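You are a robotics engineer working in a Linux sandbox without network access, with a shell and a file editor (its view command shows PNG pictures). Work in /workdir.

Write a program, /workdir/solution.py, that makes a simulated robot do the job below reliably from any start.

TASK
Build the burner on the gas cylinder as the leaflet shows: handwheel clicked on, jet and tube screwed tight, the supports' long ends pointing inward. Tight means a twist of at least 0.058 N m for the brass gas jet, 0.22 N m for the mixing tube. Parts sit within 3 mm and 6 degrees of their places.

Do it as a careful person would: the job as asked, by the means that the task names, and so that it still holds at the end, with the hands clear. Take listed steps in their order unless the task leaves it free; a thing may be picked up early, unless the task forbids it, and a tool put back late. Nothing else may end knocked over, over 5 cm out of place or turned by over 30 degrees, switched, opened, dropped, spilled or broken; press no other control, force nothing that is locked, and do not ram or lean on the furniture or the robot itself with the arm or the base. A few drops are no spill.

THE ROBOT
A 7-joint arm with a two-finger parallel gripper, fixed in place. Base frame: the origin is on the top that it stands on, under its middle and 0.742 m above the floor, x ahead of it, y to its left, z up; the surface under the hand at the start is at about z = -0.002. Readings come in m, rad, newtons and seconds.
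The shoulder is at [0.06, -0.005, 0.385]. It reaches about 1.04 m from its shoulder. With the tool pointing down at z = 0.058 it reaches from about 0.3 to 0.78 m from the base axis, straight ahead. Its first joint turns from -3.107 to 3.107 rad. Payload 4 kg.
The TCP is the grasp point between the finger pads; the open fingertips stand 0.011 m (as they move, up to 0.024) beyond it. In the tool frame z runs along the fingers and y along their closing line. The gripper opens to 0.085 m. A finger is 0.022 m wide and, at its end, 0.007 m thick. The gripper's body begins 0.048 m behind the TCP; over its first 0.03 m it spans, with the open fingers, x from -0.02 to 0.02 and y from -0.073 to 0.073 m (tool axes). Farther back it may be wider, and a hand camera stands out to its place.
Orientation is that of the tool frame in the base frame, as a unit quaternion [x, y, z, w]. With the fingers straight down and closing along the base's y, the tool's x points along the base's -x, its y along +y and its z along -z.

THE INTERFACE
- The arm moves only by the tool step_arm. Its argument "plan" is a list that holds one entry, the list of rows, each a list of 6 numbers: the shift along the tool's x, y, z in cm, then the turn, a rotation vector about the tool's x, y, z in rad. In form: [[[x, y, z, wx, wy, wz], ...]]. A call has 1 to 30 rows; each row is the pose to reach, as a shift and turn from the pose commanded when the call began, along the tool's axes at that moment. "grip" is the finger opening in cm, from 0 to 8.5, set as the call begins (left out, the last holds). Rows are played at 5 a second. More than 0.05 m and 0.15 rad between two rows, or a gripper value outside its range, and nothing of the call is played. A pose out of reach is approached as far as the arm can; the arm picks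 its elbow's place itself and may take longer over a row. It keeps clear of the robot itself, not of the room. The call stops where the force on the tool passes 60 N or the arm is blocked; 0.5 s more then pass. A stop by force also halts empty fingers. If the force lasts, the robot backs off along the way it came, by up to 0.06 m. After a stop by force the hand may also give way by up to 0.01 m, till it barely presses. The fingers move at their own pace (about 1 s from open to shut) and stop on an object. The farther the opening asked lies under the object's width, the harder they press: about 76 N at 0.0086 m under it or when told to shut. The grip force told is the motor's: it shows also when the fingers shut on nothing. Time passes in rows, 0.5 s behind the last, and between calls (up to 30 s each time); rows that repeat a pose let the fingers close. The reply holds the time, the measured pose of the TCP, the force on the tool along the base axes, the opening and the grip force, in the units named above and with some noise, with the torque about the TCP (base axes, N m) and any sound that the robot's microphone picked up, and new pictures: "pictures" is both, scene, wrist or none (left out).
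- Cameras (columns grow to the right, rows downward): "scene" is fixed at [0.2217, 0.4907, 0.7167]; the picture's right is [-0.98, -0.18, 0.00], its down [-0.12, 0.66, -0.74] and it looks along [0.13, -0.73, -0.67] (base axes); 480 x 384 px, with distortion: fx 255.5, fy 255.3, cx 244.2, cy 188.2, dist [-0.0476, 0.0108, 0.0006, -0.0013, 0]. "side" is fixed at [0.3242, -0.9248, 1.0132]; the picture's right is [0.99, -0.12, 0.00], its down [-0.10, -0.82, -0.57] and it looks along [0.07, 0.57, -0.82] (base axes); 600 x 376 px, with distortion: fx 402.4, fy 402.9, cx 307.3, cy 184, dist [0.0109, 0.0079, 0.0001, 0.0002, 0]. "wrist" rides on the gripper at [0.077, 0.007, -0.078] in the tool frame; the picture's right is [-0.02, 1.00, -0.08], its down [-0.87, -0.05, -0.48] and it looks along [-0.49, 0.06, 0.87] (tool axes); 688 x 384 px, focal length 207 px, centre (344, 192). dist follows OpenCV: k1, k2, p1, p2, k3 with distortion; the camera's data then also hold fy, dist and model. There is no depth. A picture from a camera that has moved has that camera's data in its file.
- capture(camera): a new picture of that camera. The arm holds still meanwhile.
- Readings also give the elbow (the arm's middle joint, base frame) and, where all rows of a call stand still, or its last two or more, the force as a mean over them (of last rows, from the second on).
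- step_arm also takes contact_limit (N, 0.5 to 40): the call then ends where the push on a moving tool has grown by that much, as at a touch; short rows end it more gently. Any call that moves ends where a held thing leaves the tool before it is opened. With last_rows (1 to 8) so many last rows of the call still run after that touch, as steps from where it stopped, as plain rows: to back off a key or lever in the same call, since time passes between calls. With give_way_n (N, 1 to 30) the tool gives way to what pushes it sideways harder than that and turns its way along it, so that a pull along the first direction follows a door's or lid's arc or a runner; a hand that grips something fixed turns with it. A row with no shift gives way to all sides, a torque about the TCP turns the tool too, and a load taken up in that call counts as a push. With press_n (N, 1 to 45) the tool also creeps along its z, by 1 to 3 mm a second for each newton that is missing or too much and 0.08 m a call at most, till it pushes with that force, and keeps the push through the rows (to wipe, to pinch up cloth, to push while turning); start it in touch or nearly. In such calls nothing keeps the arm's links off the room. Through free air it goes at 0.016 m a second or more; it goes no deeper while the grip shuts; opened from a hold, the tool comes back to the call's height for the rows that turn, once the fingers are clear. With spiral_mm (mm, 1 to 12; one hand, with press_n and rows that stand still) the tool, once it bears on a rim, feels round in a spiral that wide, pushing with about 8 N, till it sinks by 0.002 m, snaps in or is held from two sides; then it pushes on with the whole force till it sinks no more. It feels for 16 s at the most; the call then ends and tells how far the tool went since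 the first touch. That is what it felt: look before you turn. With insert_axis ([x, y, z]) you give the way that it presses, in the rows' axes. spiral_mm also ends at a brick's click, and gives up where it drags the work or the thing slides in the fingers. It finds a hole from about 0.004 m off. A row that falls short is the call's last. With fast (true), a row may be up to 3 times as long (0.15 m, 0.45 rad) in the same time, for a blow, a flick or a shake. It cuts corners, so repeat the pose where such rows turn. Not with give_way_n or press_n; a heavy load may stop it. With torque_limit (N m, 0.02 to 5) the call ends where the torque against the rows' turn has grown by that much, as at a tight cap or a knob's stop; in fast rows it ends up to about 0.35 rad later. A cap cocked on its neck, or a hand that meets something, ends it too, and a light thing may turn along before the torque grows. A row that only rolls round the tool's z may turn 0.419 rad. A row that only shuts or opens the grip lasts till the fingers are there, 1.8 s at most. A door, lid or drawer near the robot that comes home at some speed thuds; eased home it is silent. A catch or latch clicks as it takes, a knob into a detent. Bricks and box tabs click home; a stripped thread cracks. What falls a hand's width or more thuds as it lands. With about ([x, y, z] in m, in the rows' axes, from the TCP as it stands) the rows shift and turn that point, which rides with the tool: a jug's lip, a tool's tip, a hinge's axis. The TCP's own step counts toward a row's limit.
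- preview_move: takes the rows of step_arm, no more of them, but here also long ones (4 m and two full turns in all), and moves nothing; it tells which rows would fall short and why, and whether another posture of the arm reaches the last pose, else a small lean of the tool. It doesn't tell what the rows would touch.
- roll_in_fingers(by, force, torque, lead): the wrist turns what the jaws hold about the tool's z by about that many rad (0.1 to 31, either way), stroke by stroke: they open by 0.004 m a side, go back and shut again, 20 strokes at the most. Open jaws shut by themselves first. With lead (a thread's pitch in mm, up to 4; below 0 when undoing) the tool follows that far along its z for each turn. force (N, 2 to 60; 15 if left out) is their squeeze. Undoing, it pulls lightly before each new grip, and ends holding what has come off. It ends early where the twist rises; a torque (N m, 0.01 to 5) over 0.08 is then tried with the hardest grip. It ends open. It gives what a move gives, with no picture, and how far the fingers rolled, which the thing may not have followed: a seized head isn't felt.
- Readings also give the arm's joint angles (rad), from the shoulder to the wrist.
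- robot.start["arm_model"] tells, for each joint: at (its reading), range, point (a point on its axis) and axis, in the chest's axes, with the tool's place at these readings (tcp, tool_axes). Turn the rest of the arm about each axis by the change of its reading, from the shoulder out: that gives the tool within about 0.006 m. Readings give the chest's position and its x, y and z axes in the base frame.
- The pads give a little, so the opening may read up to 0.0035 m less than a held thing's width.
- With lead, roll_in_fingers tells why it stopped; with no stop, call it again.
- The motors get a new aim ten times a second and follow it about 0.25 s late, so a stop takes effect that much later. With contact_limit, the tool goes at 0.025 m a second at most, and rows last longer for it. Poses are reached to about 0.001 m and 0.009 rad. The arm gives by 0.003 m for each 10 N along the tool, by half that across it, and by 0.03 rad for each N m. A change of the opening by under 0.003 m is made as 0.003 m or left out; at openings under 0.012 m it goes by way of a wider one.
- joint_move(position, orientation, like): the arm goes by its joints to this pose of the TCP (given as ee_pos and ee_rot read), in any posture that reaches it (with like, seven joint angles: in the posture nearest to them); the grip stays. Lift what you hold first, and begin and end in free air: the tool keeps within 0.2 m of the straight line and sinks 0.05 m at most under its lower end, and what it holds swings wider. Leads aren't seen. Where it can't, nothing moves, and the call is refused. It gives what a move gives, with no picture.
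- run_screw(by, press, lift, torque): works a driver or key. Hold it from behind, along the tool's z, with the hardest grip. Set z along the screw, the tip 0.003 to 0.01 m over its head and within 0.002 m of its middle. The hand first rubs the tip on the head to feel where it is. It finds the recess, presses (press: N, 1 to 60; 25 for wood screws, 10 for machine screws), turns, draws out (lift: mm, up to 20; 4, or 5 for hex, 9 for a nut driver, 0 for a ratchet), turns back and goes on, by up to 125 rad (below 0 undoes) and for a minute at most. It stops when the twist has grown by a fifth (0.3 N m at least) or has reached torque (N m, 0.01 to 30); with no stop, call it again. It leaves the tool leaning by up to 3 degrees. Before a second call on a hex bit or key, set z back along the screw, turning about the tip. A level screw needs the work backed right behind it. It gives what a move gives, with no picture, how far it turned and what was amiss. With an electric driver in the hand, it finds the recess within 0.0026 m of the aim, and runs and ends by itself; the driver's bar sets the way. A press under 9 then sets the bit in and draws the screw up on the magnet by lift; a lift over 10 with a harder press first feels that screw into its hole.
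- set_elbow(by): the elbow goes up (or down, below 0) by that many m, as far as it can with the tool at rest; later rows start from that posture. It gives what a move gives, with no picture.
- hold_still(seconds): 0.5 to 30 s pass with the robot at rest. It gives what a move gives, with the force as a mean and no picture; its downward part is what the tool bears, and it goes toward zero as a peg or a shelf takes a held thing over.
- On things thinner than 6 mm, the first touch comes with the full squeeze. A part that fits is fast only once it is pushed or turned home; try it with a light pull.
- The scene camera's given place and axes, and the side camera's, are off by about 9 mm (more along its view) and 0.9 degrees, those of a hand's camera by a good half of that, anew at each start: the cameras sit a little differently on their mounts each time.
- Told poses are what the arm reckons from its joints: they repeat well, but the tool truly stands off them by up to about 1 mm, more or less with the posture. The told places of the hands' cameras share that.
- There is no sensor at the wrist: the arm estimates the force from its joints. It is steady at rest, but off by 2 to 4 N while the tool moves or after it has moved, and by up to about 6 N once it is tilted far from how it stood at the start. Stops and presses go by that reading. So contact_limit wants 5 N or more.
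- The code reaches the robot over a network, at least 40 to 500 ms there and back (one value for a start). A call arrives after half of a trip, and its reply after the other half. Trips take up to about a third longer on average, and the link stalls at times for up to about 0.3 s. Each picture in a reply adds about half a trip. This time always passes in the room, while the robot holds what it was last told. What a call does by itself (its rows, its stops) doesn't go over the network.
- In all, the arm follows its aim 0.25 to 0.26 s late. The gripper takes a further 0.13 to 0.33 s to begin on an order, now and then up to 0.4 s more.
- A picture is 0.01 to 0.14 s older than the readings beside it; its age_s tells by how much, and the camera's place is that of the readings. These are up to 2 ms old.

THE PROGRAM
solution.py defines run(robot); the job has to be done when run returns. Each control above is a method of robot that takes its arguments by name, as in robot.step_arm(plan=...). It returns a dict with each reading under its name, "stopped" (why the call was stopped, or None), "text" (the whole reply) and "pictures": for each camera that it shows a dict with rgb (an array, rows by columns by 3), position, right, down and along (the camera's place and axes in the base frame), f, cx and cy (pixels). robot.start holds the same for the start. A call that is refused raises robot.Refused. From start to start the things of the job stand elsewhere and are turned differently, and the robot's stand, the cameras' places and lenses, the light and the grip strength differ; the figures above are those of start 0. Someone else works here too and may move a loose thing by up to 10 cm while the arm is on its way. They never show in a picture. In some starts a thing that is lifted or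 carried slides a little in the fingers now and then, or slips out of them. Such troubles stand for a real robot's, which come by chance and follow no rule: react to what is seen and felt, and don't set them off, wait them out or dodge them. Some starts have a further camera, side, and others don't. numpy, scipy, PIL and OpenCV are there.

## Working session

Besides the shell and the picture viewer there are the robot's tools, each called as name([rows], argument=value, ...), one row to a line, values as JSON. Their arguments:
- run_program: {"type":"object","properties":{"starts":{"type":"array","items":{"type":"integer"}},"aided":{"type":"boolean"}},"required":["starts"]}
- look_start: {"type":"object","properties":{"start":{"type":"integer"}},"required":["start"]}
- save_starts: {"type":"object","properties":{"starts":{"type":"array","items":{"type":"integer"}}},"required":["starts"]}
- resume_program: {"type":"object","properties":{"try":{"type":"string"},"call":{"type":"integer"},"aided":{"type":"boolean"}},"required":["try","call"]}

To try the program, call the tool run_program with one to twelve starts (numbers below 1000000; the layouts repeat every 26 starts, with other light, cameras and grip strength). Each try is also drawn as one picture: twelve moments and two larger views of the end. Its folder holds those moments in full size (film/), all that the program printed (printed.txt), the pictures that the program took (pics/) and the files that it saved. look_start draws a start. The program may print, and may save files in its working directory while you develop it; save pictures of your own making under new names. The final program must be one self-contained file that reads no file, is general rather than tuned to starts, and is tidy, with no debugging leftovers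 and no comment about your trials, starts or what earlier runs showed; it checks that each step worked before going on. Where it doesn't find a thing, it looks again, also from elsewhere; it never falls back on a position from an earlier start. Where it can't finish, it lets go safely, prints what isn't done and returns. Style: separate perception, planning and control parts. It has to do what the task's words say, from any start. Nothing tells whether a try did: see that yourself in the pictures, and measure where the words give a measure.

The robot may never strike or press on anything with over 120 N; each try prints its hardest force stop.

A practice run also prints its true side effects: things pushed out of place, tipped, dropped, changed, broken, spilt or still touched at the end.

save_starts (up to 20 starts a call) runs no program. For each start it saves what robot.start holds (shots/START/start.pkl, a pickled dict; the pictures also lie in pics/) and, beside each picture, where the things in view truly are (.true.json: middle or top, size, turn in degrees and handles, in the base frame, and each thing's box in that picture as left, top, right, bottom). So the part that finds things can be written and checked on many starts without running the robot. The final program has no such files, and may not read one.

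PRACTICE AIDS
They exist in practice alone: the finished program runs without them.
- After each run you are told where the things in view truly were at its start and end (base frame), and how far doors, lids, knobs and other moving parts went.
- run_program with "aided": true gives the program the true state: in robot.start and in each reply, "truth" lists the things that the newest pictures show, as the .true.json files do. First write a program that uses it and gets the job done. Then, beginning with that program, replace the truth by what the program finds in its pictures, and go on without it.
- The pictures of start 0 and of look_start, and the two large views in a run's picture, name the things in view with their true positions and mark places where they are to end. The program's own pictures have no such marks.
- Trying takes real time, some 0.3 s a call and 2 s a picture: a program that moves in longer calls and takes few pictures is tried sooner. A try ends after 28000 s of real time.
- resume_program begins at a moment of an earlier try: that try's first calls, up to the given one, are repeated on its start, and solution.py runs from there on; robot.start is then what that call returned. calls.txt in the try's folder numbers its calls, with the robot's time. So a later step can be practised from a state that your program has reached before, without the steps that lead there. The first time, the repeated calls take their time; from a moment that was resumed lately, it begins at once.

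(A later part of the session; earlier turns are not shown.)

```bash
cd /workdir; cat src/m_arm.py src/i_find.py
```

```text
# ======================================================================================
# Control
# ======================================================================================

ROWS_PER_SECOND = 5
STILL = [0.0] * 6
TOUCH = 8.0  # newtons at which a careful move ends
YIELD = 0.25 * MM  # how far the arm gives for each newton


class Refusal(Setback):
    """The robot wouldn't make a move."""


class Arm:
    """The robot's controls, in poses of the base frame. A call that loses the held part raises a Setback."""

    def __init__(self, robot, kinematics):
        self.robot, self.kinematics, self.reading = robot, kinematics, robot.start
        self.camera = Camera(self.reading, self.picture())
        self.hold = None

    @property
    def pose(self):
        return tool_pose(self.reading)

    @property
    def joints(self):
        return np.array(self.reading["joint angles"])

    @property
    def gap(self):
        return float(np.clip(self.reading["finger_gap"], 0, WIDE_OPEN))

    def picture(self):
        return self.robot.capture(camera="wrist")["pictures"]["wrist"]

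    def look(self):
        return View(self.picture(), self.camera, self.gap)

    def call(self, control, **arguments):
        """Runs one control; gives why it stopped, or None."""
        try:
            self.reading = control(**arguments)
        except self.robot.Refused as refusal:
            raise Refusal(f"the robot refused a move: {refusal}") from None
        if self.hold and self.gap < max(width_of(self.hold) - 5 * MM, 1.5 * MM):
            part, self.hold = self.hold.part, None
            raise Setback(f"the {part.name} isn't in the fingers")
        return self.reading["stopped"]

    def move(self, target, speed=0.08, **options):
        """Goes straight to the target; gives why it stopped, or None."""
        path = straight_path(pose(), inverse(self.pose) @ target, speed / ROWS_PER_SECOND, 0.14)
        rows = [np.r_[100 * step[:3, 3], rotation_vector(step[:3, :3])].tolist() for step in path]
        return self.call(self.robot.step_arm, plan=[rows[:30]], **options)

    def settle(self, target):
        """Takes out what little the arm is off the target."""
        for _ in range(3):
            shift, turn = difference(self.pose, target)
            if norm(shift) < 0.25 * MM and norm(turn) < 0.25 * DEG:
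                break
            self.move(target)

    def hop(self, joints):
        tool = self.kinematics.chain(joints)[0]
        stopped = self.call(self.robot.joint_move, position=tool[:3, 3].tolist(), like=joints.tolist(),
                            orientation=Rotation.from_matrix(tool[:3, :3]).as_quat().tolist())
        if norm(difference(self.pose, tool)[0]) > 0.01:
            raise Setback(f"the arm stopped on its way: {stopped}")

    def swing(self, goal, stretch=1.2):
        """Goes to a posture by the joints, in stretches short enough to be taken straight."""
        start = self.joints
        for joints in np.linspace(start, goal, 2 + int(np.abs(goal - start)[:6].max() / stretch))[1:]:
            try:
                self.hop(joints)
            except Refusal:
                if stretch < 0.2:
                    raise
                self.swing(joints, stretch / 3)

    def roll(self, angle):
        self.call(self.robot.step_arm, plan=[[[0, 0, 0, 0, 0, angle * k / 4] for k in (1, 2, 3, 4, 4)]])

    def rest(self, seconds):
        self.call(self.robot.hold_still, seconds=seconds)

    def open(self, gap):
        self.hold = None
        if abs(gap - self.gap) > 3 * MM:
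            self.call(self.robot.step_arm, plan=[[STILL]], grip=float(100 * gap))

    def shut(self, hold):
        self.hold = hold
        self.call(self.robot.step_arm, plan=[[STILL]], grip=0.0)

    def press(self, direction, force, seconds, **options):
        axis = self.pose[:3, :3].T @ unit(direction)
        return self.call(self.robot.step_arm, plan=[[STILL] * (seconds * ROWS_PER_SECOND)], press_n=force,
                         insert_axis=axis.tolist(), **options)

    def feel_to(self, target, way, beyond=0.0):
        """Goes gently to the target, coming from along the way, until it touches; gives how far short it is."""
        way = unit(way)
        if self.short_of(target, way) < 12 * MM or not self.move(shifted(target, 8 * MM * way), contact_limit=TOUCH):
            self.move(shifted(target, -beyond * way), speed=0.012, contact_limit=TOUCH)
        return self.short_of(target, way)

    def short_of(self, target, way):
        return difference(target, self.pose)[0] @ unit(way)

    def ease_off(self, way, force):
        """Takes back a push of this force."""
        self.move(shifted(self.pose, force * YIELD * unit(way)))

    def back_away(self):
        self.move(backed(self.pose, STANDOFF), contact_limit=2 * TOUCH)

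    def let_go(self):
        self.open(opening_for(self.hold))
        self.back_away()

    def grasp(self, hold, frame, way):
        """Takes the part that lies in this frame, and draws it clear along the way."""
        tool = frame @ inverse(hold.frame)
        if self.feel_to(tool, -tool[:3, 2]) > 4 * MM:
            raise Setback(f"the fingers met something before they were round the {hold.part.name}")
        if self.reading["stopped"]:
            self.ease_off(EZ, TOUCH / 2)
        self.shut(hold._replace(frame=inverse(self.pose) @ frame))
        if self.gap > width_of(hold) + hold.grip.skew + 2.5 * MM:
            self.open(opening_for(hold))
            raise Setback(f"the {hold.part.name} sits askew in the fingers")
        self.move(shifted(self.pose, way), speed=0.05)

    def lay(self, frame):
        """Lays the held part down in this frame, or where it first bears."""
        self.feel_to(frame @ inverse(self.hold.frame), EZ)
        self.let_go()

    def insert(self, frame, seat):
        """Slides the held part along its axis into this frame; gives whether it went home on the seat."""
        tool, way = frame @ inverse(self.hold.frame), unit(frame[:3, 2])
        mouth = shifted(tool, (seat.part.stroke + 8 * MM) * way)
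        self.move(mouth, contact_limit=TOUCH)
        self.settle(mouth)
        may_miss = seat.part is SUPPORT  # its foot can pass beside the post, so the socket's bottom has to be felt
        touched = self.move(shifted(tool, -(9 if may_miss else 1.5) * MM * way), speed=0.012, contact_limit=TOUCH)
        if may_miss and not touched:
            return False
        if self.short_of(tool, way) > seat.slack:
            self.press(-way, TOUCH, 2, spiral_mm=6)
            touched = False
        home = -10 * MM < self.short_of(tool, way) < seat.slack
        if seat.clicks and home:
            return self.click(way)
        if not touched:
            self.ease_off(way, TOUCH / 2)
        return home

    def click(self, way):
        """Pushes against the way, harder and harder, until a snap is heard; gives whether it was."""
        force = TOUCH
        while "snap" not in self.reading["text"] and force < 44:
            force += 12
            self.press(-way, force, 2)
        heard = "snap" in self.reading["text"]
        self.ease_off(way, force)
        return heard

    def screw(self, hold, frame, thread):
        """Screws the part in this frame down from above, until the twist has risen to the thread's torque."""
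        tool = frame @ inverse(hold.frame)
        if self.feel_to(tool, EZ) > 3 * MM:
            raise Setback(f"the fingers met something before they were round the {hold.part.name}")
        self.settle(tool)
        for _ in range(4):
            stopped = self.call(self.robot.roll_in_fingers, by=20, force=thread.squeeze, torque=thread.torque,
                                lead=thread.pitch / MM)
            if stopped and "torque asked" in stopped:
                self.open(opening_for(hold))
                return self.back_away()
            if self.short_of(tool, EZ) < -thread.travel - 3 * MM:
                break
        raise Setback(f"the {hold.part.name} didn't get tight")


LIKELY = 0.38  # the merit from which a thing counts as seen
CERTAIN = 0.5
REACH = 1.15  # nothing is looked for beyond this distance from the robot


def resting_moves(frame, shape):
    """The freedoms of a thing that rests on a level face."""
    return [slide(EX, 5 * MM), slide(EY, 5 * MM), slide(EZ, 0.5 * MM), swing(EZ, apply(frame, shape.middle), 10 * DEG)]


def free_moves(frame, shape):
    middle = apply(frame, shape.middle)
    return [slide(axis, 5 * MM) for axis in np.eye(3)] + [swing(axis, middle, 5 * DEG) for axis in np.eye(3)]


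def best_fit(shape, frames, views, freedoms):
    """The agreement and the frame of the best fit that starts from one of the frames."""
    fitted = [fit(shape, frame, views, freedoms(frame, shape)) for frame in frames]
    return max(((agreement(shape, frame, views), frame) for frame in fitted), key=first)


def best_views(views, points):
    """The three nearest views that show most of the points."""
    showing = [view for view in views if view.shows(view.project(points)).mean() > 0.5]
    return sorted(showing, key=lambda view: norm(view.eye - points[0]))[:3]


def surroundings(rgb, radius):
    """The tones that the picture would have without things of up to this radius in pixels."""
    return tones_of(cv2.medianBlur(np.ascontiguousarray(rgb), 2 * int(min(1.2 * radius + 8, 120)) + 1))


class Search:
    """Looks in a set of views for one more part of a kind, past the things that the scene already holds."""

    def __init__(self, scene, views, part):
        self.scene, self.part, self.shape = scene, part, part.shape
        others = [thing for thing in scene.things if thing.part not in (part, *TRAY_TOPS) or thing.seat]
        self.views = [view.past(others) for view in views]
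        self.chart = Chart(scene.valve[:3, 3], 0.75, 2.5 * MM)
        self.grid = self.chart.grid(scene.level + 0.01)
        self.radius = self.shape.reach / self.chart.cell

    def plan(self):
        """The table as seen from straight above, and which cells were seen; the others get the table's colour."""
        total = weights = 0
        for view in self.views:
            rgb, shown = self.chart.draw(view, view.rgb, self.grid)
            drop, distance = view.eye[2] - self.scene.level, norm(self.grid - view.eye)
            weight = (shown & (distance < 2.2 * drop)) * (drop / distance ** 2) ** 3
            total, weights = total + rgb * weight[..., None], weights + weight
        rgb, seen = (total / np.maximum(weights, 1e-9)[..., None]).astype(np.uint8), weights > 0
        wooden = seen & (self.scene.palette.woodiness(tones_of(rgb)) > WOOD_SHARE)
        rgb[~seen] = (blur(rgb * wooden[..., None], 25) / (blur(wooden, 25)[..., None] + 1e-6))[~seen]
        return rgb, seen

    def cue(self, rgb, seen):
        return seen * self.scene.palette.likeness(self.part.colour, tones_of(rgb), surroundings(rgb, self.radius))

    def patches(self, rgb, seen):
        """For each cell, how much it looks like the middle of a patch of the part's size and colour."""
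        cue = self.cue(rgb, seen)
        inner, outer = (blur(cue, share * self.radius) / (blur(seen, share * self.radius) + 0.1) for share in (0.4, 1.1))
        return inner - outer

    def stamp(self, maps, offsets):
        """For each cell, the mean of the maps, each read at its offset from the cell."""
        cells = np.round(offsets / self.chart.cell).astype(int)
        return sum(np.roll(values, (-row, -column), axis=(0, 1)) for values, (column, row, _) in zip(maps, cells)) / len(cells)

    def outlines(self, rgb, seen):
        """For each cell, how well the edges round it match the outline of the part lying flat."""
        edges = edge_maps(2 * vivid(rgb)) * ndimage.binary_erosion(seen) / np.float32(255)
        best = 0
        for frame in self.part.lying(EZ, np.zeros(3), size_of(self.scene.valve), 48):
            points, directions = self.shape.edges(apply(inverse(frame), 2 * EZ), 0.015)
            bins = edge_bin(np.cross(directions @ frame[:3, :3].T, EZ))
            best = np.maximum(best, self.stamp([edges[k] for k in bins], apply(frame, points)))
        return best - 0.15

    def strokes(self, rgb, seen):
        """For each cell, how well the part lying there would be filled with thin strokes of its colour."""
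        thin = blur(ndimage.white_tophat(self.cue(rgb, seen), 11), 1.5)
        best = 0
        for up in self.part.rests:
            for frame in self.part.lying(up, np.zeros(3), size_of(self.scene.valve), 36):
                best = np.maximum(best, self.stamp(itertools.repeat(thin), apply(frame, self.shape.filling[::6])))
        return best

    def lies(self, spot):
        """The frames in which the part may lie at a spot: a list for each of its faces and for each surface."""
        scale = size_of(self.scene.valve)
        trays = [thing.part for thing in self.scene.things
                 if thing.part in TRAY_TOPS and thing.distance(spot[None])[0] < 0.01]
        return [self.part.lying(up, spot + height * scale * EZ, scale, 24 if self.part.round else 72)
                for up in self.part.rests for height in [0] + [TRAY_TOPS[tray] for tray in trays]]

    def guesses(self):
        """The lies that the part may be near, place by place, the likeliest first."""
        for block in self.scene.all(BLOCK) if self.part is SUPPORT else ():
            leans = [pose(BLOCK_TOP * MM * EZ, rotation(angle * EZ) @ rotation(-3 * DEG * EY)) for angle in around(2)]
            yield [[block.frame @ slot @ lean for lean in leans] for slot in SLOTS]
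        sign = self.patches if self.part.round else self.outlines if self.part in TRAY_TOPS else self.strokes
        response = sign(*self.plan())
        response *= ramp(polygon_distance(self.grid[..., :2], self.scene.table), 0, -0.05) * (norm(self.grid) < REACH)
        spots, strengths = self.chart.peaks(response, self.shape.reach, 6, self.scene.level)
        yield from map(self.lies, spots[strengths > 0.1])

    def colour_match(self, thing, views):
        """How much more of the part's colour the views show inside the thing's outline than round it."""
        matches = []
        for view in views:
            inside = view.cover(thing.hulls(), 0)
            radius = np.sqrt(inside.sum() / np.pi)
            rim = view.cover(thing.hulls(), 2 + int(0.3 * radius)) & ~view.cover(thing.hulls(), 1)
            cue = self.scene.palette.likeness(self.part.colour, view.tones, surroundings(view.rgb, 1.4 * radius))
            shares = [cue[area & view.open_sight].sum() / (1 + np.sum(area & view.open_sight)) for area in (inside, rim)]
            matches.append(shares[0] - shares[1])
        return np.mean(matches)

    def match(self, frames):
        """How well the views bear out the part near one of these frames, and the thing that it then is."""
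        points = apply(frames[0], self.shape.filling)
        views = best_views(self.views, points)
        if not views:
            return 0.0, None
        step, reach = 1.3 * norm(views[0].eye - points[0]) / views[0].focal, min(7 * MM + 0.4 * self.shape.reach, 0.02)
        scanned = scan(self.shape, frames, lattice((EX, reach, step), (EY, reach, step)), views)
        edges, frame = best_fit(self.shape, [frame for _, frame in scanned[:4]], views, resting_moves)
        leaning = best_fit(self.shape, [frame], views, free_moves)
        if leaning[0] > edges + 0.1:
            edges, frame = leaning
        if np.mean(self.scene.distance(apply(frame, self.shape.filling)) < MM) > 0.4:
            return 0.0, None
        sunk = max(self.scene.level - apply(frame, self.shape.corners)[:, 2].min(), 0)
        thing = Thing(self.shape, shifted(frame, sunk * EZ), part=self.part)
        return 0.7 * edges + 0.3 * self.colour_match(thing, views), thing

    def find(self):
        """The thing, or None."""
        best = (LIKELY, None)
        for lies in self.guesses():
            best = max(best, *map(self.match, lies), key=first)
            if best[0] > CERTAIN:
                break
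        return best[1]


def take_stock(scene, views):
    """Looks afresh for everything loose."""
    scene.forget(scene.loose())
    for rank, part in enumerate(KIT):
        if len(scene.all(part)) <= KIT[:rank].count(part):
            scene.things += filter(None, [Search(scene, views, part).find()])


def look_again(scene, views, thing):
    """Brings a thing and the parts next to it up to date; gives the thing as it is now, or None."""
    near = [other for other in scene.loose() if norm(other.middle - thing.middle) < 0.15 and other.part not in TRAY_TOPS]
    current = None
    for other in sorted(near, key=lambda other: KIT.index(other.part)):
        scene.forget([other])
        found = Search(scene, views, other.part).find()
        scene.things += filter(None, [found or other is not thing and other])
        current = found if other is thing else current
    return current


def across(view, point):
    """Two directions across the line of sight to the point."""
    return axes_from(point - view.eye, view.pose[:3, 0]).T[:2]


def final_sighting(part, frame, view):
    """The part's frame as a view from just before the grasp corrects it, or None if it isn't there."""
    sideways = across(view, apply(frame, part.shape.middle))
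    _, found = scan(part.shape, [frame], lattice(*[(way, 3 * MM, 0.75 * MM) for way in sideways]), [view])[0]
    found = fit(part.shape, found, [view], [slide(way, 2 * MM) for way in sideways], windows=(2, 1.5, 1.2))
    return found if agreement(part.shape, found, [view]) > 0.25 else None


def frame_in_hand(part, frame, view):
    """Where a held part is in the tool frame, given where it should be: it may have slid or swung between the pads."""
    x, y, z = view.tool[:3, :3].T
    pinch, expected = apply(view.tool, (fingertip(view.gap) - 6 * MM) * EZ), view.tool @ frame
    upward = unit(EZ - y * y[2])

    def freedoms(slip):
        return lambda *_: [slide(x, 0.7 * MM), slide(y, 0.3 * MM), slide(z, 0.7 * MM), slide(upward, slip),
                           swing(x, pinch, 0.5 * DEG), swing(y, pinch, slip / 0.05), swing(z, pinch, 0.5 * DEG)]

    stayed = best_fit(part.shape, [expected], [view], freedoms(1 * MM))
    swung = [turned(expected, angle * DEG * y, pinch) for angle in range(-30, 31, 5)]
    scanned = scan(part.shape, swung, lattice((x, 2 * MM, MM), (upward, 12 * MM, MM)), [view])
    slipped = best_fit(part.shape, [frame for _, frame in scanned[:3]], [view], freedoms(4 * MM))
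    return inverse(view.tool) @ (slipped if slipped[0] > stayed[0] + 0.22 else stayed)[1]


def frame_on_burner(part, home, views, scene):
    """The frame of a part that sits on its place or askew over it, or None."""
    x, y, z = rigid(home)[:3, :3].T
    match, frame = best_fit(part.shape, [shifted(home, rise * MM * z) for rise in (0, 3, 6)], views, free_moves)
    if match < 0.7 * scene.clarity:
        leans = [np.zeros(3)] + [tilt * DEG * (x * np.cos(angle) + y * np.sin(angle))
                                 for tilt in (10, 20) for angle in around(8)]
        scanned = scan(part.shape, [shifted(turned(home, lean), part.stroke / 2 * z) for lean in leans],
                       lattice((x, 6 * MM, 2 * MM), (y, 6 * MM, 2 * MM), (z, part.stroke / 2 + 4 * MM, 2 * MM)), views)
        askew = best_fit(part.shape, [frame for _, frame in scanned[:4]], views, free_moves)
        if askew[0] > match + 0.1:
            match, frame = askew
    too_warm = part.colour == "black" and wood_share(part.shape, frame, views, scene.palette) > 0.45
    too_deep = difference(home, frame)[0] @ z < -4 * MM
    return None if match < 0.56 * scene.clarity or too_warm or too_deep else frame
```

```bash
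cd /workdir; cat src/k_kin.py src/l_plan.py
```

```text
# ======================================================================================
# Planning
# ======================================================================================

class Kinematics:
    """The arm's chain, built from the model that the robot reports."""

    def __init__(self, start):
        model = start["arm_model"]
        chest = np.array(start["chest position"])
        self.rest = np.array(model["at"])
        self.low, self.high = np.array(model["range"]).T
        self.points = np.array(model["point"]) + chest
        self.axes = unit(model["axis"])
        tool_axes = Rotation.from_matrix(np.array(model["tool_axes"]).T).as_matrix()
        self.tool = pose(np.array(model["tcp"]) + chest, tool_axes)
        self.shoulder = self.points[1]
        self.upper_arm = norm(self.points[3] - self.points[1])
        self.forearm = norm(self.points[5] - self.points[3])
        self.hand = norm(self.tool[:3, 3] - self.points[5])

    def chain(self, joints):
        """The tool's pose, and a point on each joint's axis with its direction."""
        turn, shift = np.eye(3), np.zeros(3)
        points, axes = np.empty((7, 3)), np.empty((7, 3))
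        for k in range(7):
            points[k], axes[k] = turn @ self.points[k] + shift, turn @ self.axes[k]
            turn = turn @ rotation(self.axes[k] * (joints[k] - self.rest[k]))
            shift = points[k] - turn @ self.points[k]
        return pose(shift, turn) @ self.tool, points, axes

    def follow(self, target, seed):
        """The joint angles near the seed that reach the target with the upper arm's roll kept, or None."""
        joints = np.array(seed, float)
        for _ in range(25 if self.elbow_angle(target) else 0):
            tool, points, axes = self.chain(joints)
            shift, turn = difference(tool, target)
            error = np.r_[shift, 0.3 * turn]
            if norm(error) < 0.3 * MM:
                return joints if self.margin(joints) > 0.03 else None
            jacobian = np.vstack([np.cross(axes, tool[:3, 3] - points).T, 0.3 * axes.T]) * (1, 1, 0, 1, 1, 1, 1)
            step = jacobian.T @ np.linalg.solve(jacobian @ jacobian.T + 1e-5 * np.eye(6), error)
            joints += step * min(1.0, 0.5 / np.abs(step).max())
        return None

    def margin(self, joints):
        """How far the joints are from the nearest end of their ranges."""
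        return min((joints - self.low).min(), (self.high - joints).min())

    def elbow_angle(self, target):
        """The bend of the elbow that the target asks for, or None beyond its range."""
        reach = norm(target[:3, 3] - self.hand * target[:3, 2] - self.shoulder)
        cosine = (reach ** 2 - self.upper_arm ** 2 - self.forearm ** 2) / (2 * self.upper_arm * self.forearm)
        return np.arccos(cosine) if np.cos(self.high[3] - 0.04) < cosine < np.cos(0.35) else None

    def postures(self, target):
        """The elbow-up postures that reach the target, one for each way the wrist can bend."""
        elbow = self.elbow_angle(target)
        if elbow is None:
            return []
        wrist = target[:3, 3] - self.hand * target[:3, 2] - self.shoulder
        lean = np.arctan2(norm(wrist[:2]), wrist[2]) - np.arctan2(
            self.forearm * np.sin(elbow), self.upper_arm + self.forearm * np.cos(elbow))
        found = []
        for side in (1, -1):
            joints = np.array([azimuth(wrist), lean, 0, elbow, 0, 0, 0])
            tool, _, axes = self.chain(joints)
            hinge = side * unit(np.cross(tool[:3, 2], target[:3, 2]))
            joints[4] = np.arctan2(np.cross(axes[5], hinge) @ axes[4], axes[5] @ hinge)
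            joints[5] = side * angle_between(tool[:3, 2], target[:3, 2])
            tool, _, axes = self.chain(joints)
            joints[6] = difference(tool, target)[1] @ axes[6]
            found.append(self.follow(target, joints))
        return sorted((joints for joints in found if joints is not None), key=lambda joints: abs(joints[4]))


class Setback(Exception):
    """A step didn't work; the message says what was seen or felt."""


Hold = collections.namedtuple("Hold", "part grip frame")  # frame: the part in the tool frame
Berth = collections.namedtuple("Berth", "cost frame way free loaded")  # postures just off the part's frame
Transfer = collections.namedtuple("Transfer", "cost hold pick place")

WIDE_OPEN = 0.085
GRIP_PLAY = 14 * MM  # how much wider than a part the fingers come and go
STANDOFF = 0.05  # where the straight approach to a part begins
STEEPEST = 66 * DEG
PAD_HALF_WIDTH = 11 * MM
SIGHT_LINE = unit((-0.38, -0.04, 0.92))  # from the camera, between the open fingers, in the tool frame
JOINT_LEVERS = np.array([0.8, 0.8, 0.6, 0.6, 0.3, 0.33, 0.1])


@functools.cache
def hand_points(gap_mm):
    """Points all over the hand, in the tool frame, and the room that each of them wants."""
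    hulls = finger_hulls(gap_mm * MM) + WRIST_HULLS
    points = np.vstack(hulls + [np.linspace(a, b, 5) for hull in hulls for a, b in itertools.combinations(hull, 2)])
    margins = 0.5 * MM + 0.025 * (fingertip(gap_mm * MM) - points[:, 2])
    cells = np.where(margins < 0.9 * MM, 3 * MM, 12 * MM)[:, None]
    kept = np.unique(np.round(points / cells) * cells, axis=0, return_index=True)[1]
    return points[kept], margins[kept]


def backed(tool, distance):
    return tool @ pose(-distance * EZ)


def width_of(hold):
    return hold.grip.width * size_of(hold.frame)


def opening_for(hold):
    return min(width_of(hold) + hold.grip.skew + GRIP_PLAY, WIDE_OPEN)


def least_cost(hold, frames):
    """What it costs at least to hold a part like this in one of the frames: for the grip and the hand's tilt."""
    rises = (np.array(frames) @ inverse(hold.frame))[:, 2]
    tilts = np.arccos(np.clip(-rises[:, 2], -1, 1))
    return hold.grip.cost + np.min((tilts / (40 * DEG)) ** 2 + (rises[:, 1] / 0.25) ** 2)


def shortest_way(postures, clear, toll):
    """The stops on the cheapest way from the first posture to the second that is clear throughout, or None."""
    postures = np.array(postures[:2] + list(filter(clear, postures[2:])))
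    lengths = np.abs(postures[:, None] - postures).max(axis=2) + list(map(toll, postures))

    @functools.cache
    def blocked(leg):
        a, b = postures[list(leg)]
        count = 2 + int(norm((a - b) * JOINT_LEVERS) / 0.015)
        scattered = np.argsort((np.arange(count) - count // 2) * 0.618 % 1)
        return not all(map(clear, np.linspace(a, b, count)[scattered]))

    while True:
        totals, onward = dijkstra(lengths, indices=1, return_predecessors=True)
        if np.isinf(totals[0]):
            return None
        way = [0]
        while way[-1] != 1:
            way.append(onward[way[-1]])
        leg = next(filter(blocked, itertools.pairwise(way)), None)
        if leg is None:
            return list(postures[way[1:]])
        lengths[leg] = lengths[leg[::-1]] = np.inf


def hold_with(part, scale, grip, axes, lean):
    """The hold with these tool axes (in the part's frame); a leaning hand pinches with its pads' lower corners."""
    aside = max(PAD_HALF_WIDTH - grip.reach / max(2 * abs(np.sin(lean)), 1e-6), 0)
    depth = (grip.reach * scale - (PAD_HALF_WIDTH - aside) * abs(np.sin(lean))) / np.cos(lean)
    on_pad = np.array([-np.sign(lean) * aside, 0, fingertip(grip.width * scale) - depth])
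    return Hold(part, grip, pose(on_pad, axes.T * scale) @ pose(-grip.point))


def fouls_part(hold):
    """Whether the hand would meet the part elsewhere than at the pinch."""
    shut, wide = width_of(hold) + hold.grip.skew, opening_for(hold)
    for gap, back, least in ((shut, 0, -1.5 * MM), (wide, 0, MM), (wide, 0.02, MM)):
        points = apply(inverse(hold.frame), hand_points(round(gap / MM))[0] - back * EZ)
        if hold.part.shape.distance(points).min() < least:
            return True
    return False


def holds(thing):
    """Each hold that can be had on the thing as it lies, with the frames of the thing that allow it."""
    spins = thing.part.spins(thing.frame)
    for grip, side, angle in itertools.product(thing.part.grips, (1, -1), around(40)):
        line = side * grip.line
        approach = rotation(angle * line) @ unit(np.cross(line, EY if line[0] else EX))
        axes = np.column_stack([np.cross(line, approach), line, approach])
        by_lean = collections.defaultdict(list)
        for frame in spins:
            rises = rigid(frame)[2, :3] @ axes
            if -rises[2] > np.cos(STEEPEST) and abs(rises[1]) < 0.55:
                by_lean[round(np.arctan2(rises[0], -rises[2]) / (3 * DEG))].append(frame)
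        for lean, frames in by_lean.items():
            yield hold_with(thing.part, size_of(thing.frame), grip, axes, lean * 3 * DEG), frames


class Planner:
    """Chooses postures, routes and grasps that keep clear of what the scene holds."""

    def __init__(self, kinematics, scene):
        self.kinematics, self.scene = kinematics, scene
        self.variety = 0.0  # raised after a setback, so that the next try is made another way
        self.chance = np.random.default_rng(0)

    def whim(self):
        return self.variety * self.chance.random()

    def room(self, joints, gap, hold=None, ignored=None, headroom=0.0):
        """How much room each point of the arm has to spare."""
        tool, pivots, _ = self.kinematics.chain(joints)
        hand, margins = hand_points(round(gap / MM))
        arm = np.vstack([np.linspace(apply(tool, -0.18 * EZ), pivots[5], 4), np.linspace(pivots[5], pivots[3], 8),
                         np.linspace(pivots[3], pivots[1], 11)[1:7]])
        load = apply(tool @ hold.frame, hold.part.shape.corners) if hold else np.zeros((0, 3))
        points = np.vstack([apply(tool, hand), arm, load])
        distances = np.minimum(self.scene.distance(points, ignored), points[:, 2] - self.scene.floor - headroom)
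        return distances - np.r_[margins, np.full(len(arm), 0.055), np.zeros(len(load))]

    def strain(self, joints):
        """A cost for postures near the ends of the joints' ranges, or with the wrist straight or wound up."""
        return (ramp(self.kinematics.margin(joints), 0.4, 0) + ramp(abs(joints[5]), 0.45, 0.1)
                + 0.3 * abs(joints[4]) + 0.03 * abs(joints[6]))

    def waypoints(self, joints):
        """Postures that may lie on the way to or from this one: above it, behind it, aside, and drawn in."""
        tool = self.kinematics.chain(joints)[0]
        offsets = [height * EZ for height in (0.05, 0.12, 0.2, 0.3)] + [-0.08 * tool[:3, 2]]
        offsets += [0.1 * heading(angle) + height * EZ for angle in around(4) for height in (0.04, 0.22)]
        near = [self.kinematics.follow(shifted(tool, offset), joints) for offset in offsets]
        reared = [joints - angle * np.eye(7)[1] for angle in (0.15, 0.35)]
        drawn_in = [np.r_[joints[0], 0.15, 0, 1.35, wrist, joints[6]] for wrist in (joints[4:6], (0, 1.4))]
        return [posture for posture in near + reared + drawn_in if posture is not None]

    def route(self, start, goal, gap, hold):
        """The postures to pass through, ending with the goal; farther from its ends, a route keeps more room."""
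        ends = np.array([self.kinematics.chain(joints)[0][:3, 3] for joints in (start, goal)])
        spare = np.array([self.room(joints, gap, hold).min() for joints in (start, goal)]) - 2 * MM

        def roomy(ample, joints):
            offsets = ends - self.kinematics.chain(joints)[0][:3, 3]
            headroom = np.clip(norm(offsets[:, :2]).min() - 0.06, 0, self.scene.headroom)
            return self.room(joints, gap, hold, headroom=headroom).min() > min(ample, *(spare + 0.15 * norm(offsets)))

        def toll(joints):
            """Each stop takes time, and a load shouldn't be lifted higher than need be."""
            rise = self.kinematics.chain(joints)[0][2, 3] - ends[:, 2].max()
            return 0.3 + (5 * max(rise, 0) if hold else 0)

        postures = [start, goal, *self.waypoints(start), *self.waypoints(goal)]
        for ample in (30 * MM, 12 * MM, 3 * MM):
            if stops := shortest_way(postures, functools.partial(roomy, ample), toll):
                return stops
        raise Setback("there is no clear way for the arm")

    def lookouts(self, joints, camera, point, distance, slant, earlier=(), apart=0.0):
        """Postures that show a point from about this slant, seen from it apart from the earlier views; best first."""
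        now = self.kinematics.chain(joints)[0]
        leans = [np.zeros(3)] + [tilt * DEG * heading(angle) for tilt in (18, 36, 54) for angle in around(10)]
        choices = []
        for lean, roll in itertools.product(leans, around(12)):
            axes = rotation(lean) @ axes_from(-EZ, heading(roll))
            sight = axes @ SIGHT_LINE
            tool = pose(point - distance * sight - axes @ camera.mount[:3, 3], axes)
            if all(angle_between(sight, point - view.eye) > apart for view in earlier):
                cost = (norm(lean) / (40 * DEG)) ** 2 + ((angle_between(sight, -EZ) - slant) / (15 * DEG)) ** 2
                choices.append((cost + 0.2 * norm((axes - now[:3, :3]).ravel()) + self.whim(), tool))
        found = []
        for cost, tool in sorted(choices, key=first):
            for posture in self.kinematics.postures(tool):
                if (not self.scene.hides(point[None], apply(tool, camera.mount[:3, 3]))[0]
                        and self.room(posture, WIDE_OPEN, headroom=self.scene.headroom / 4).min() > 0.015):
                    found.append((cost + self.strain(posture) + 0.25 * np.abs(posture - joints).max(), posture))
            if len(found) >= 10:
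                break
        return [posture for _, posture in sorted(found, key=first)]

    def berth(self, hold, frame, way, ignored):
        """How the hand gets to a part in this frame, empty along its fingers and loaded along the way; or None."""
        tool, shut, wide = frame @ inverse(hold.frame), width_of(hold), opening_for(hold)
        if apply(tool, hand_points(round(wide / MM))[0])[:, 2].min() < self.scene.floor:
            return None
        steps = [(tool, wide), (tool, shut), (shifted(tool, way / 2), shut), (backed(tool, STANDOFF / 2), wide),
                 (backed(tool, STANDOFF), wide), (shifted(tool, way), shut)]
        for posture in self.kinematics.postures(tool):
            cost, postures = least_cost(hold, [frame]) + self.whim(), []
            for target, gap in steps:
                joints = self.kinematics.follow(target, posture)
                room = None if joints is None else self.room(joints, gap, ignored=ignored)
                if room is None or room.min() < 0:
                    break
                cost += (self.strain(joints) + np.sum(ramp(room, 0.025, 0) ** 2) / 40) / len(steps)
                postures.append(joints)
            else:
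                return Berth(cost, frame, way, *postures[-2:])
        return None

    def best_berth(self, hold, frames, way, ignored):
        berths = (self.berth(hold, frame, way, ignored) for frame in frames
                  if angle_between((frame @ inverse(hold.frame))[:3, 2], -EZ) < STEEPEST)
        return min(filter(None, berths), key=first, default=None)

    def way_off(self, thing):
        """The shift that takes a thing clear of its seat, or up from the table and out from under the cylinder."""
        if thing.seat:
            return unit(thing.frame[:3, 2]) * (thing.part.stroke + 0.025)
        outward = (thing.middle - self.scene.valve[:3, 3]) * (1, 1, 0)
        low = thing.middle[2] < self.scene.level + 0.04
        return STANDOFF * EZ + low * max(0.145 - norm(outward), 0) * unit(outward)

    def options(self, thing):
        """Each hold on the thing, with its least cost and a function that works out its berth when first asked."""

        def berth(hold, frames):
            return not fouls_part(hold) and self.best_berth(hold, frames, self.way_off(thing), thing)

        return [(least_cost(hold, frames), hold, functools.cache(functools.partial(berth, hold, frames)))
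                for hold, frames in holds(thing)]

    def transfer(self, options, goal, ignored):
        """The best of the options that takes a thing to where the goal is, in one hold; or None."""
        frames = goal.part.spins(goal.frame)
        choices = [(least + least_cost(hold, frames), hold, pick) for least, hold, pick in options
                   if hold.grip.fits or not goal.seat]
        best = None
        for least, hold, pick in sorted(choices, key=first):
            if best and least > best.cost - 0.5:
                break
            if place := pick() and self.best_berth(hold, frames, self.way_off(goal), ignored):
                found = Transfer(pick().cost + place.cost, hold, pick(), place)
                best = min(best or found, found, key=first)
        return best

    def fitting(self, thing, seat):
        """The transfer of the thing straight onto its seat, or None."""
        goal = Thing(thing.shape, self.scene.valve @ seat.start, part=thing.part, seat=seat)
        return self.transfer(self.options(thing), goal, thing)

    def free_spots(self, ignored):
        """A few roomy spots on the table within easy reach."""
        points = ROOM.grid(self.scene.level + 0.01)
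        easy = np.abs(norm(points[..., :2]) - 0.55) < 0.17
        merit = np.zeros(easy.shape)
        merit[easy] = np.minimum(self.scene.distance(points[easy], ignored, 0.2), 0.2)
        merit[easy] -= 0.2 * np.abs(norm(points[easy, :2]) - 0.55)
        return ROOM.peaks(merit, 0.06, 4, self.scene.level)[0]

    def detour(self, thing, seat):
        """A transfer to a free spot, where the thing lies fit to be put on, or at least on a better face."""
        part, options = thing.part, self.options(thing)
        lies_on = np.argmin([angle_between(up, thing.frame[2, :3]) for up in part.rests])
        for (rank, up), spot in itertools.product(enumerate(part.rests), self.free_spots(thing)):
            for frame in sorted(part.lying(up, spot, size_of(thing.frame), 8), key=lambda frame: frame[:3, 2] @ spot):
                laid = Thing(part.shape, frame, part=part)
                there = self.transfer(options, laid, thing)
                if there and (rank < lies_on or self.fitting(laid, seat)):
                    return there
        return None

    def resting_places(self, hold, tool):
        """Berths for laying the held part on a free spot: on one of its faces, or else just as it is held."""
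        part = hold.part
        for up, spot in itertools.product([*part.rests, unit((tool @ hold.frame)[2, :3])], self.free_spots(None)):
            frames = [spun for frame in part.lying(up, spot, size_of(hold.frame), 4) for spun in part.spins(frame)]
            yield from filter(None, [self.best_berth(hold, frames, STANDOFF * EZ, None)])

    def screwing(self, thing):
        """The hold from straight above and its berth, with the wrist wound back for turning clockwise."""
        part = thing.part
        hold = hold_with(part, size_of(thing.frame), part.grips[0], axes_from(-EZ, EX), 0.0)
        berths = filter(None, (self.berth(hold, frame, STANDOFF * EZ, thing) for frame in part.spins(thing.frame)))
        berth = min(berths, key=lambda berth: berth.cost + abs(berth.free[6] - 1.3), default=None)
        if berth is None:
            raise Setback(f"the hand can't get over the {part.name}")
        return hold, berth
```

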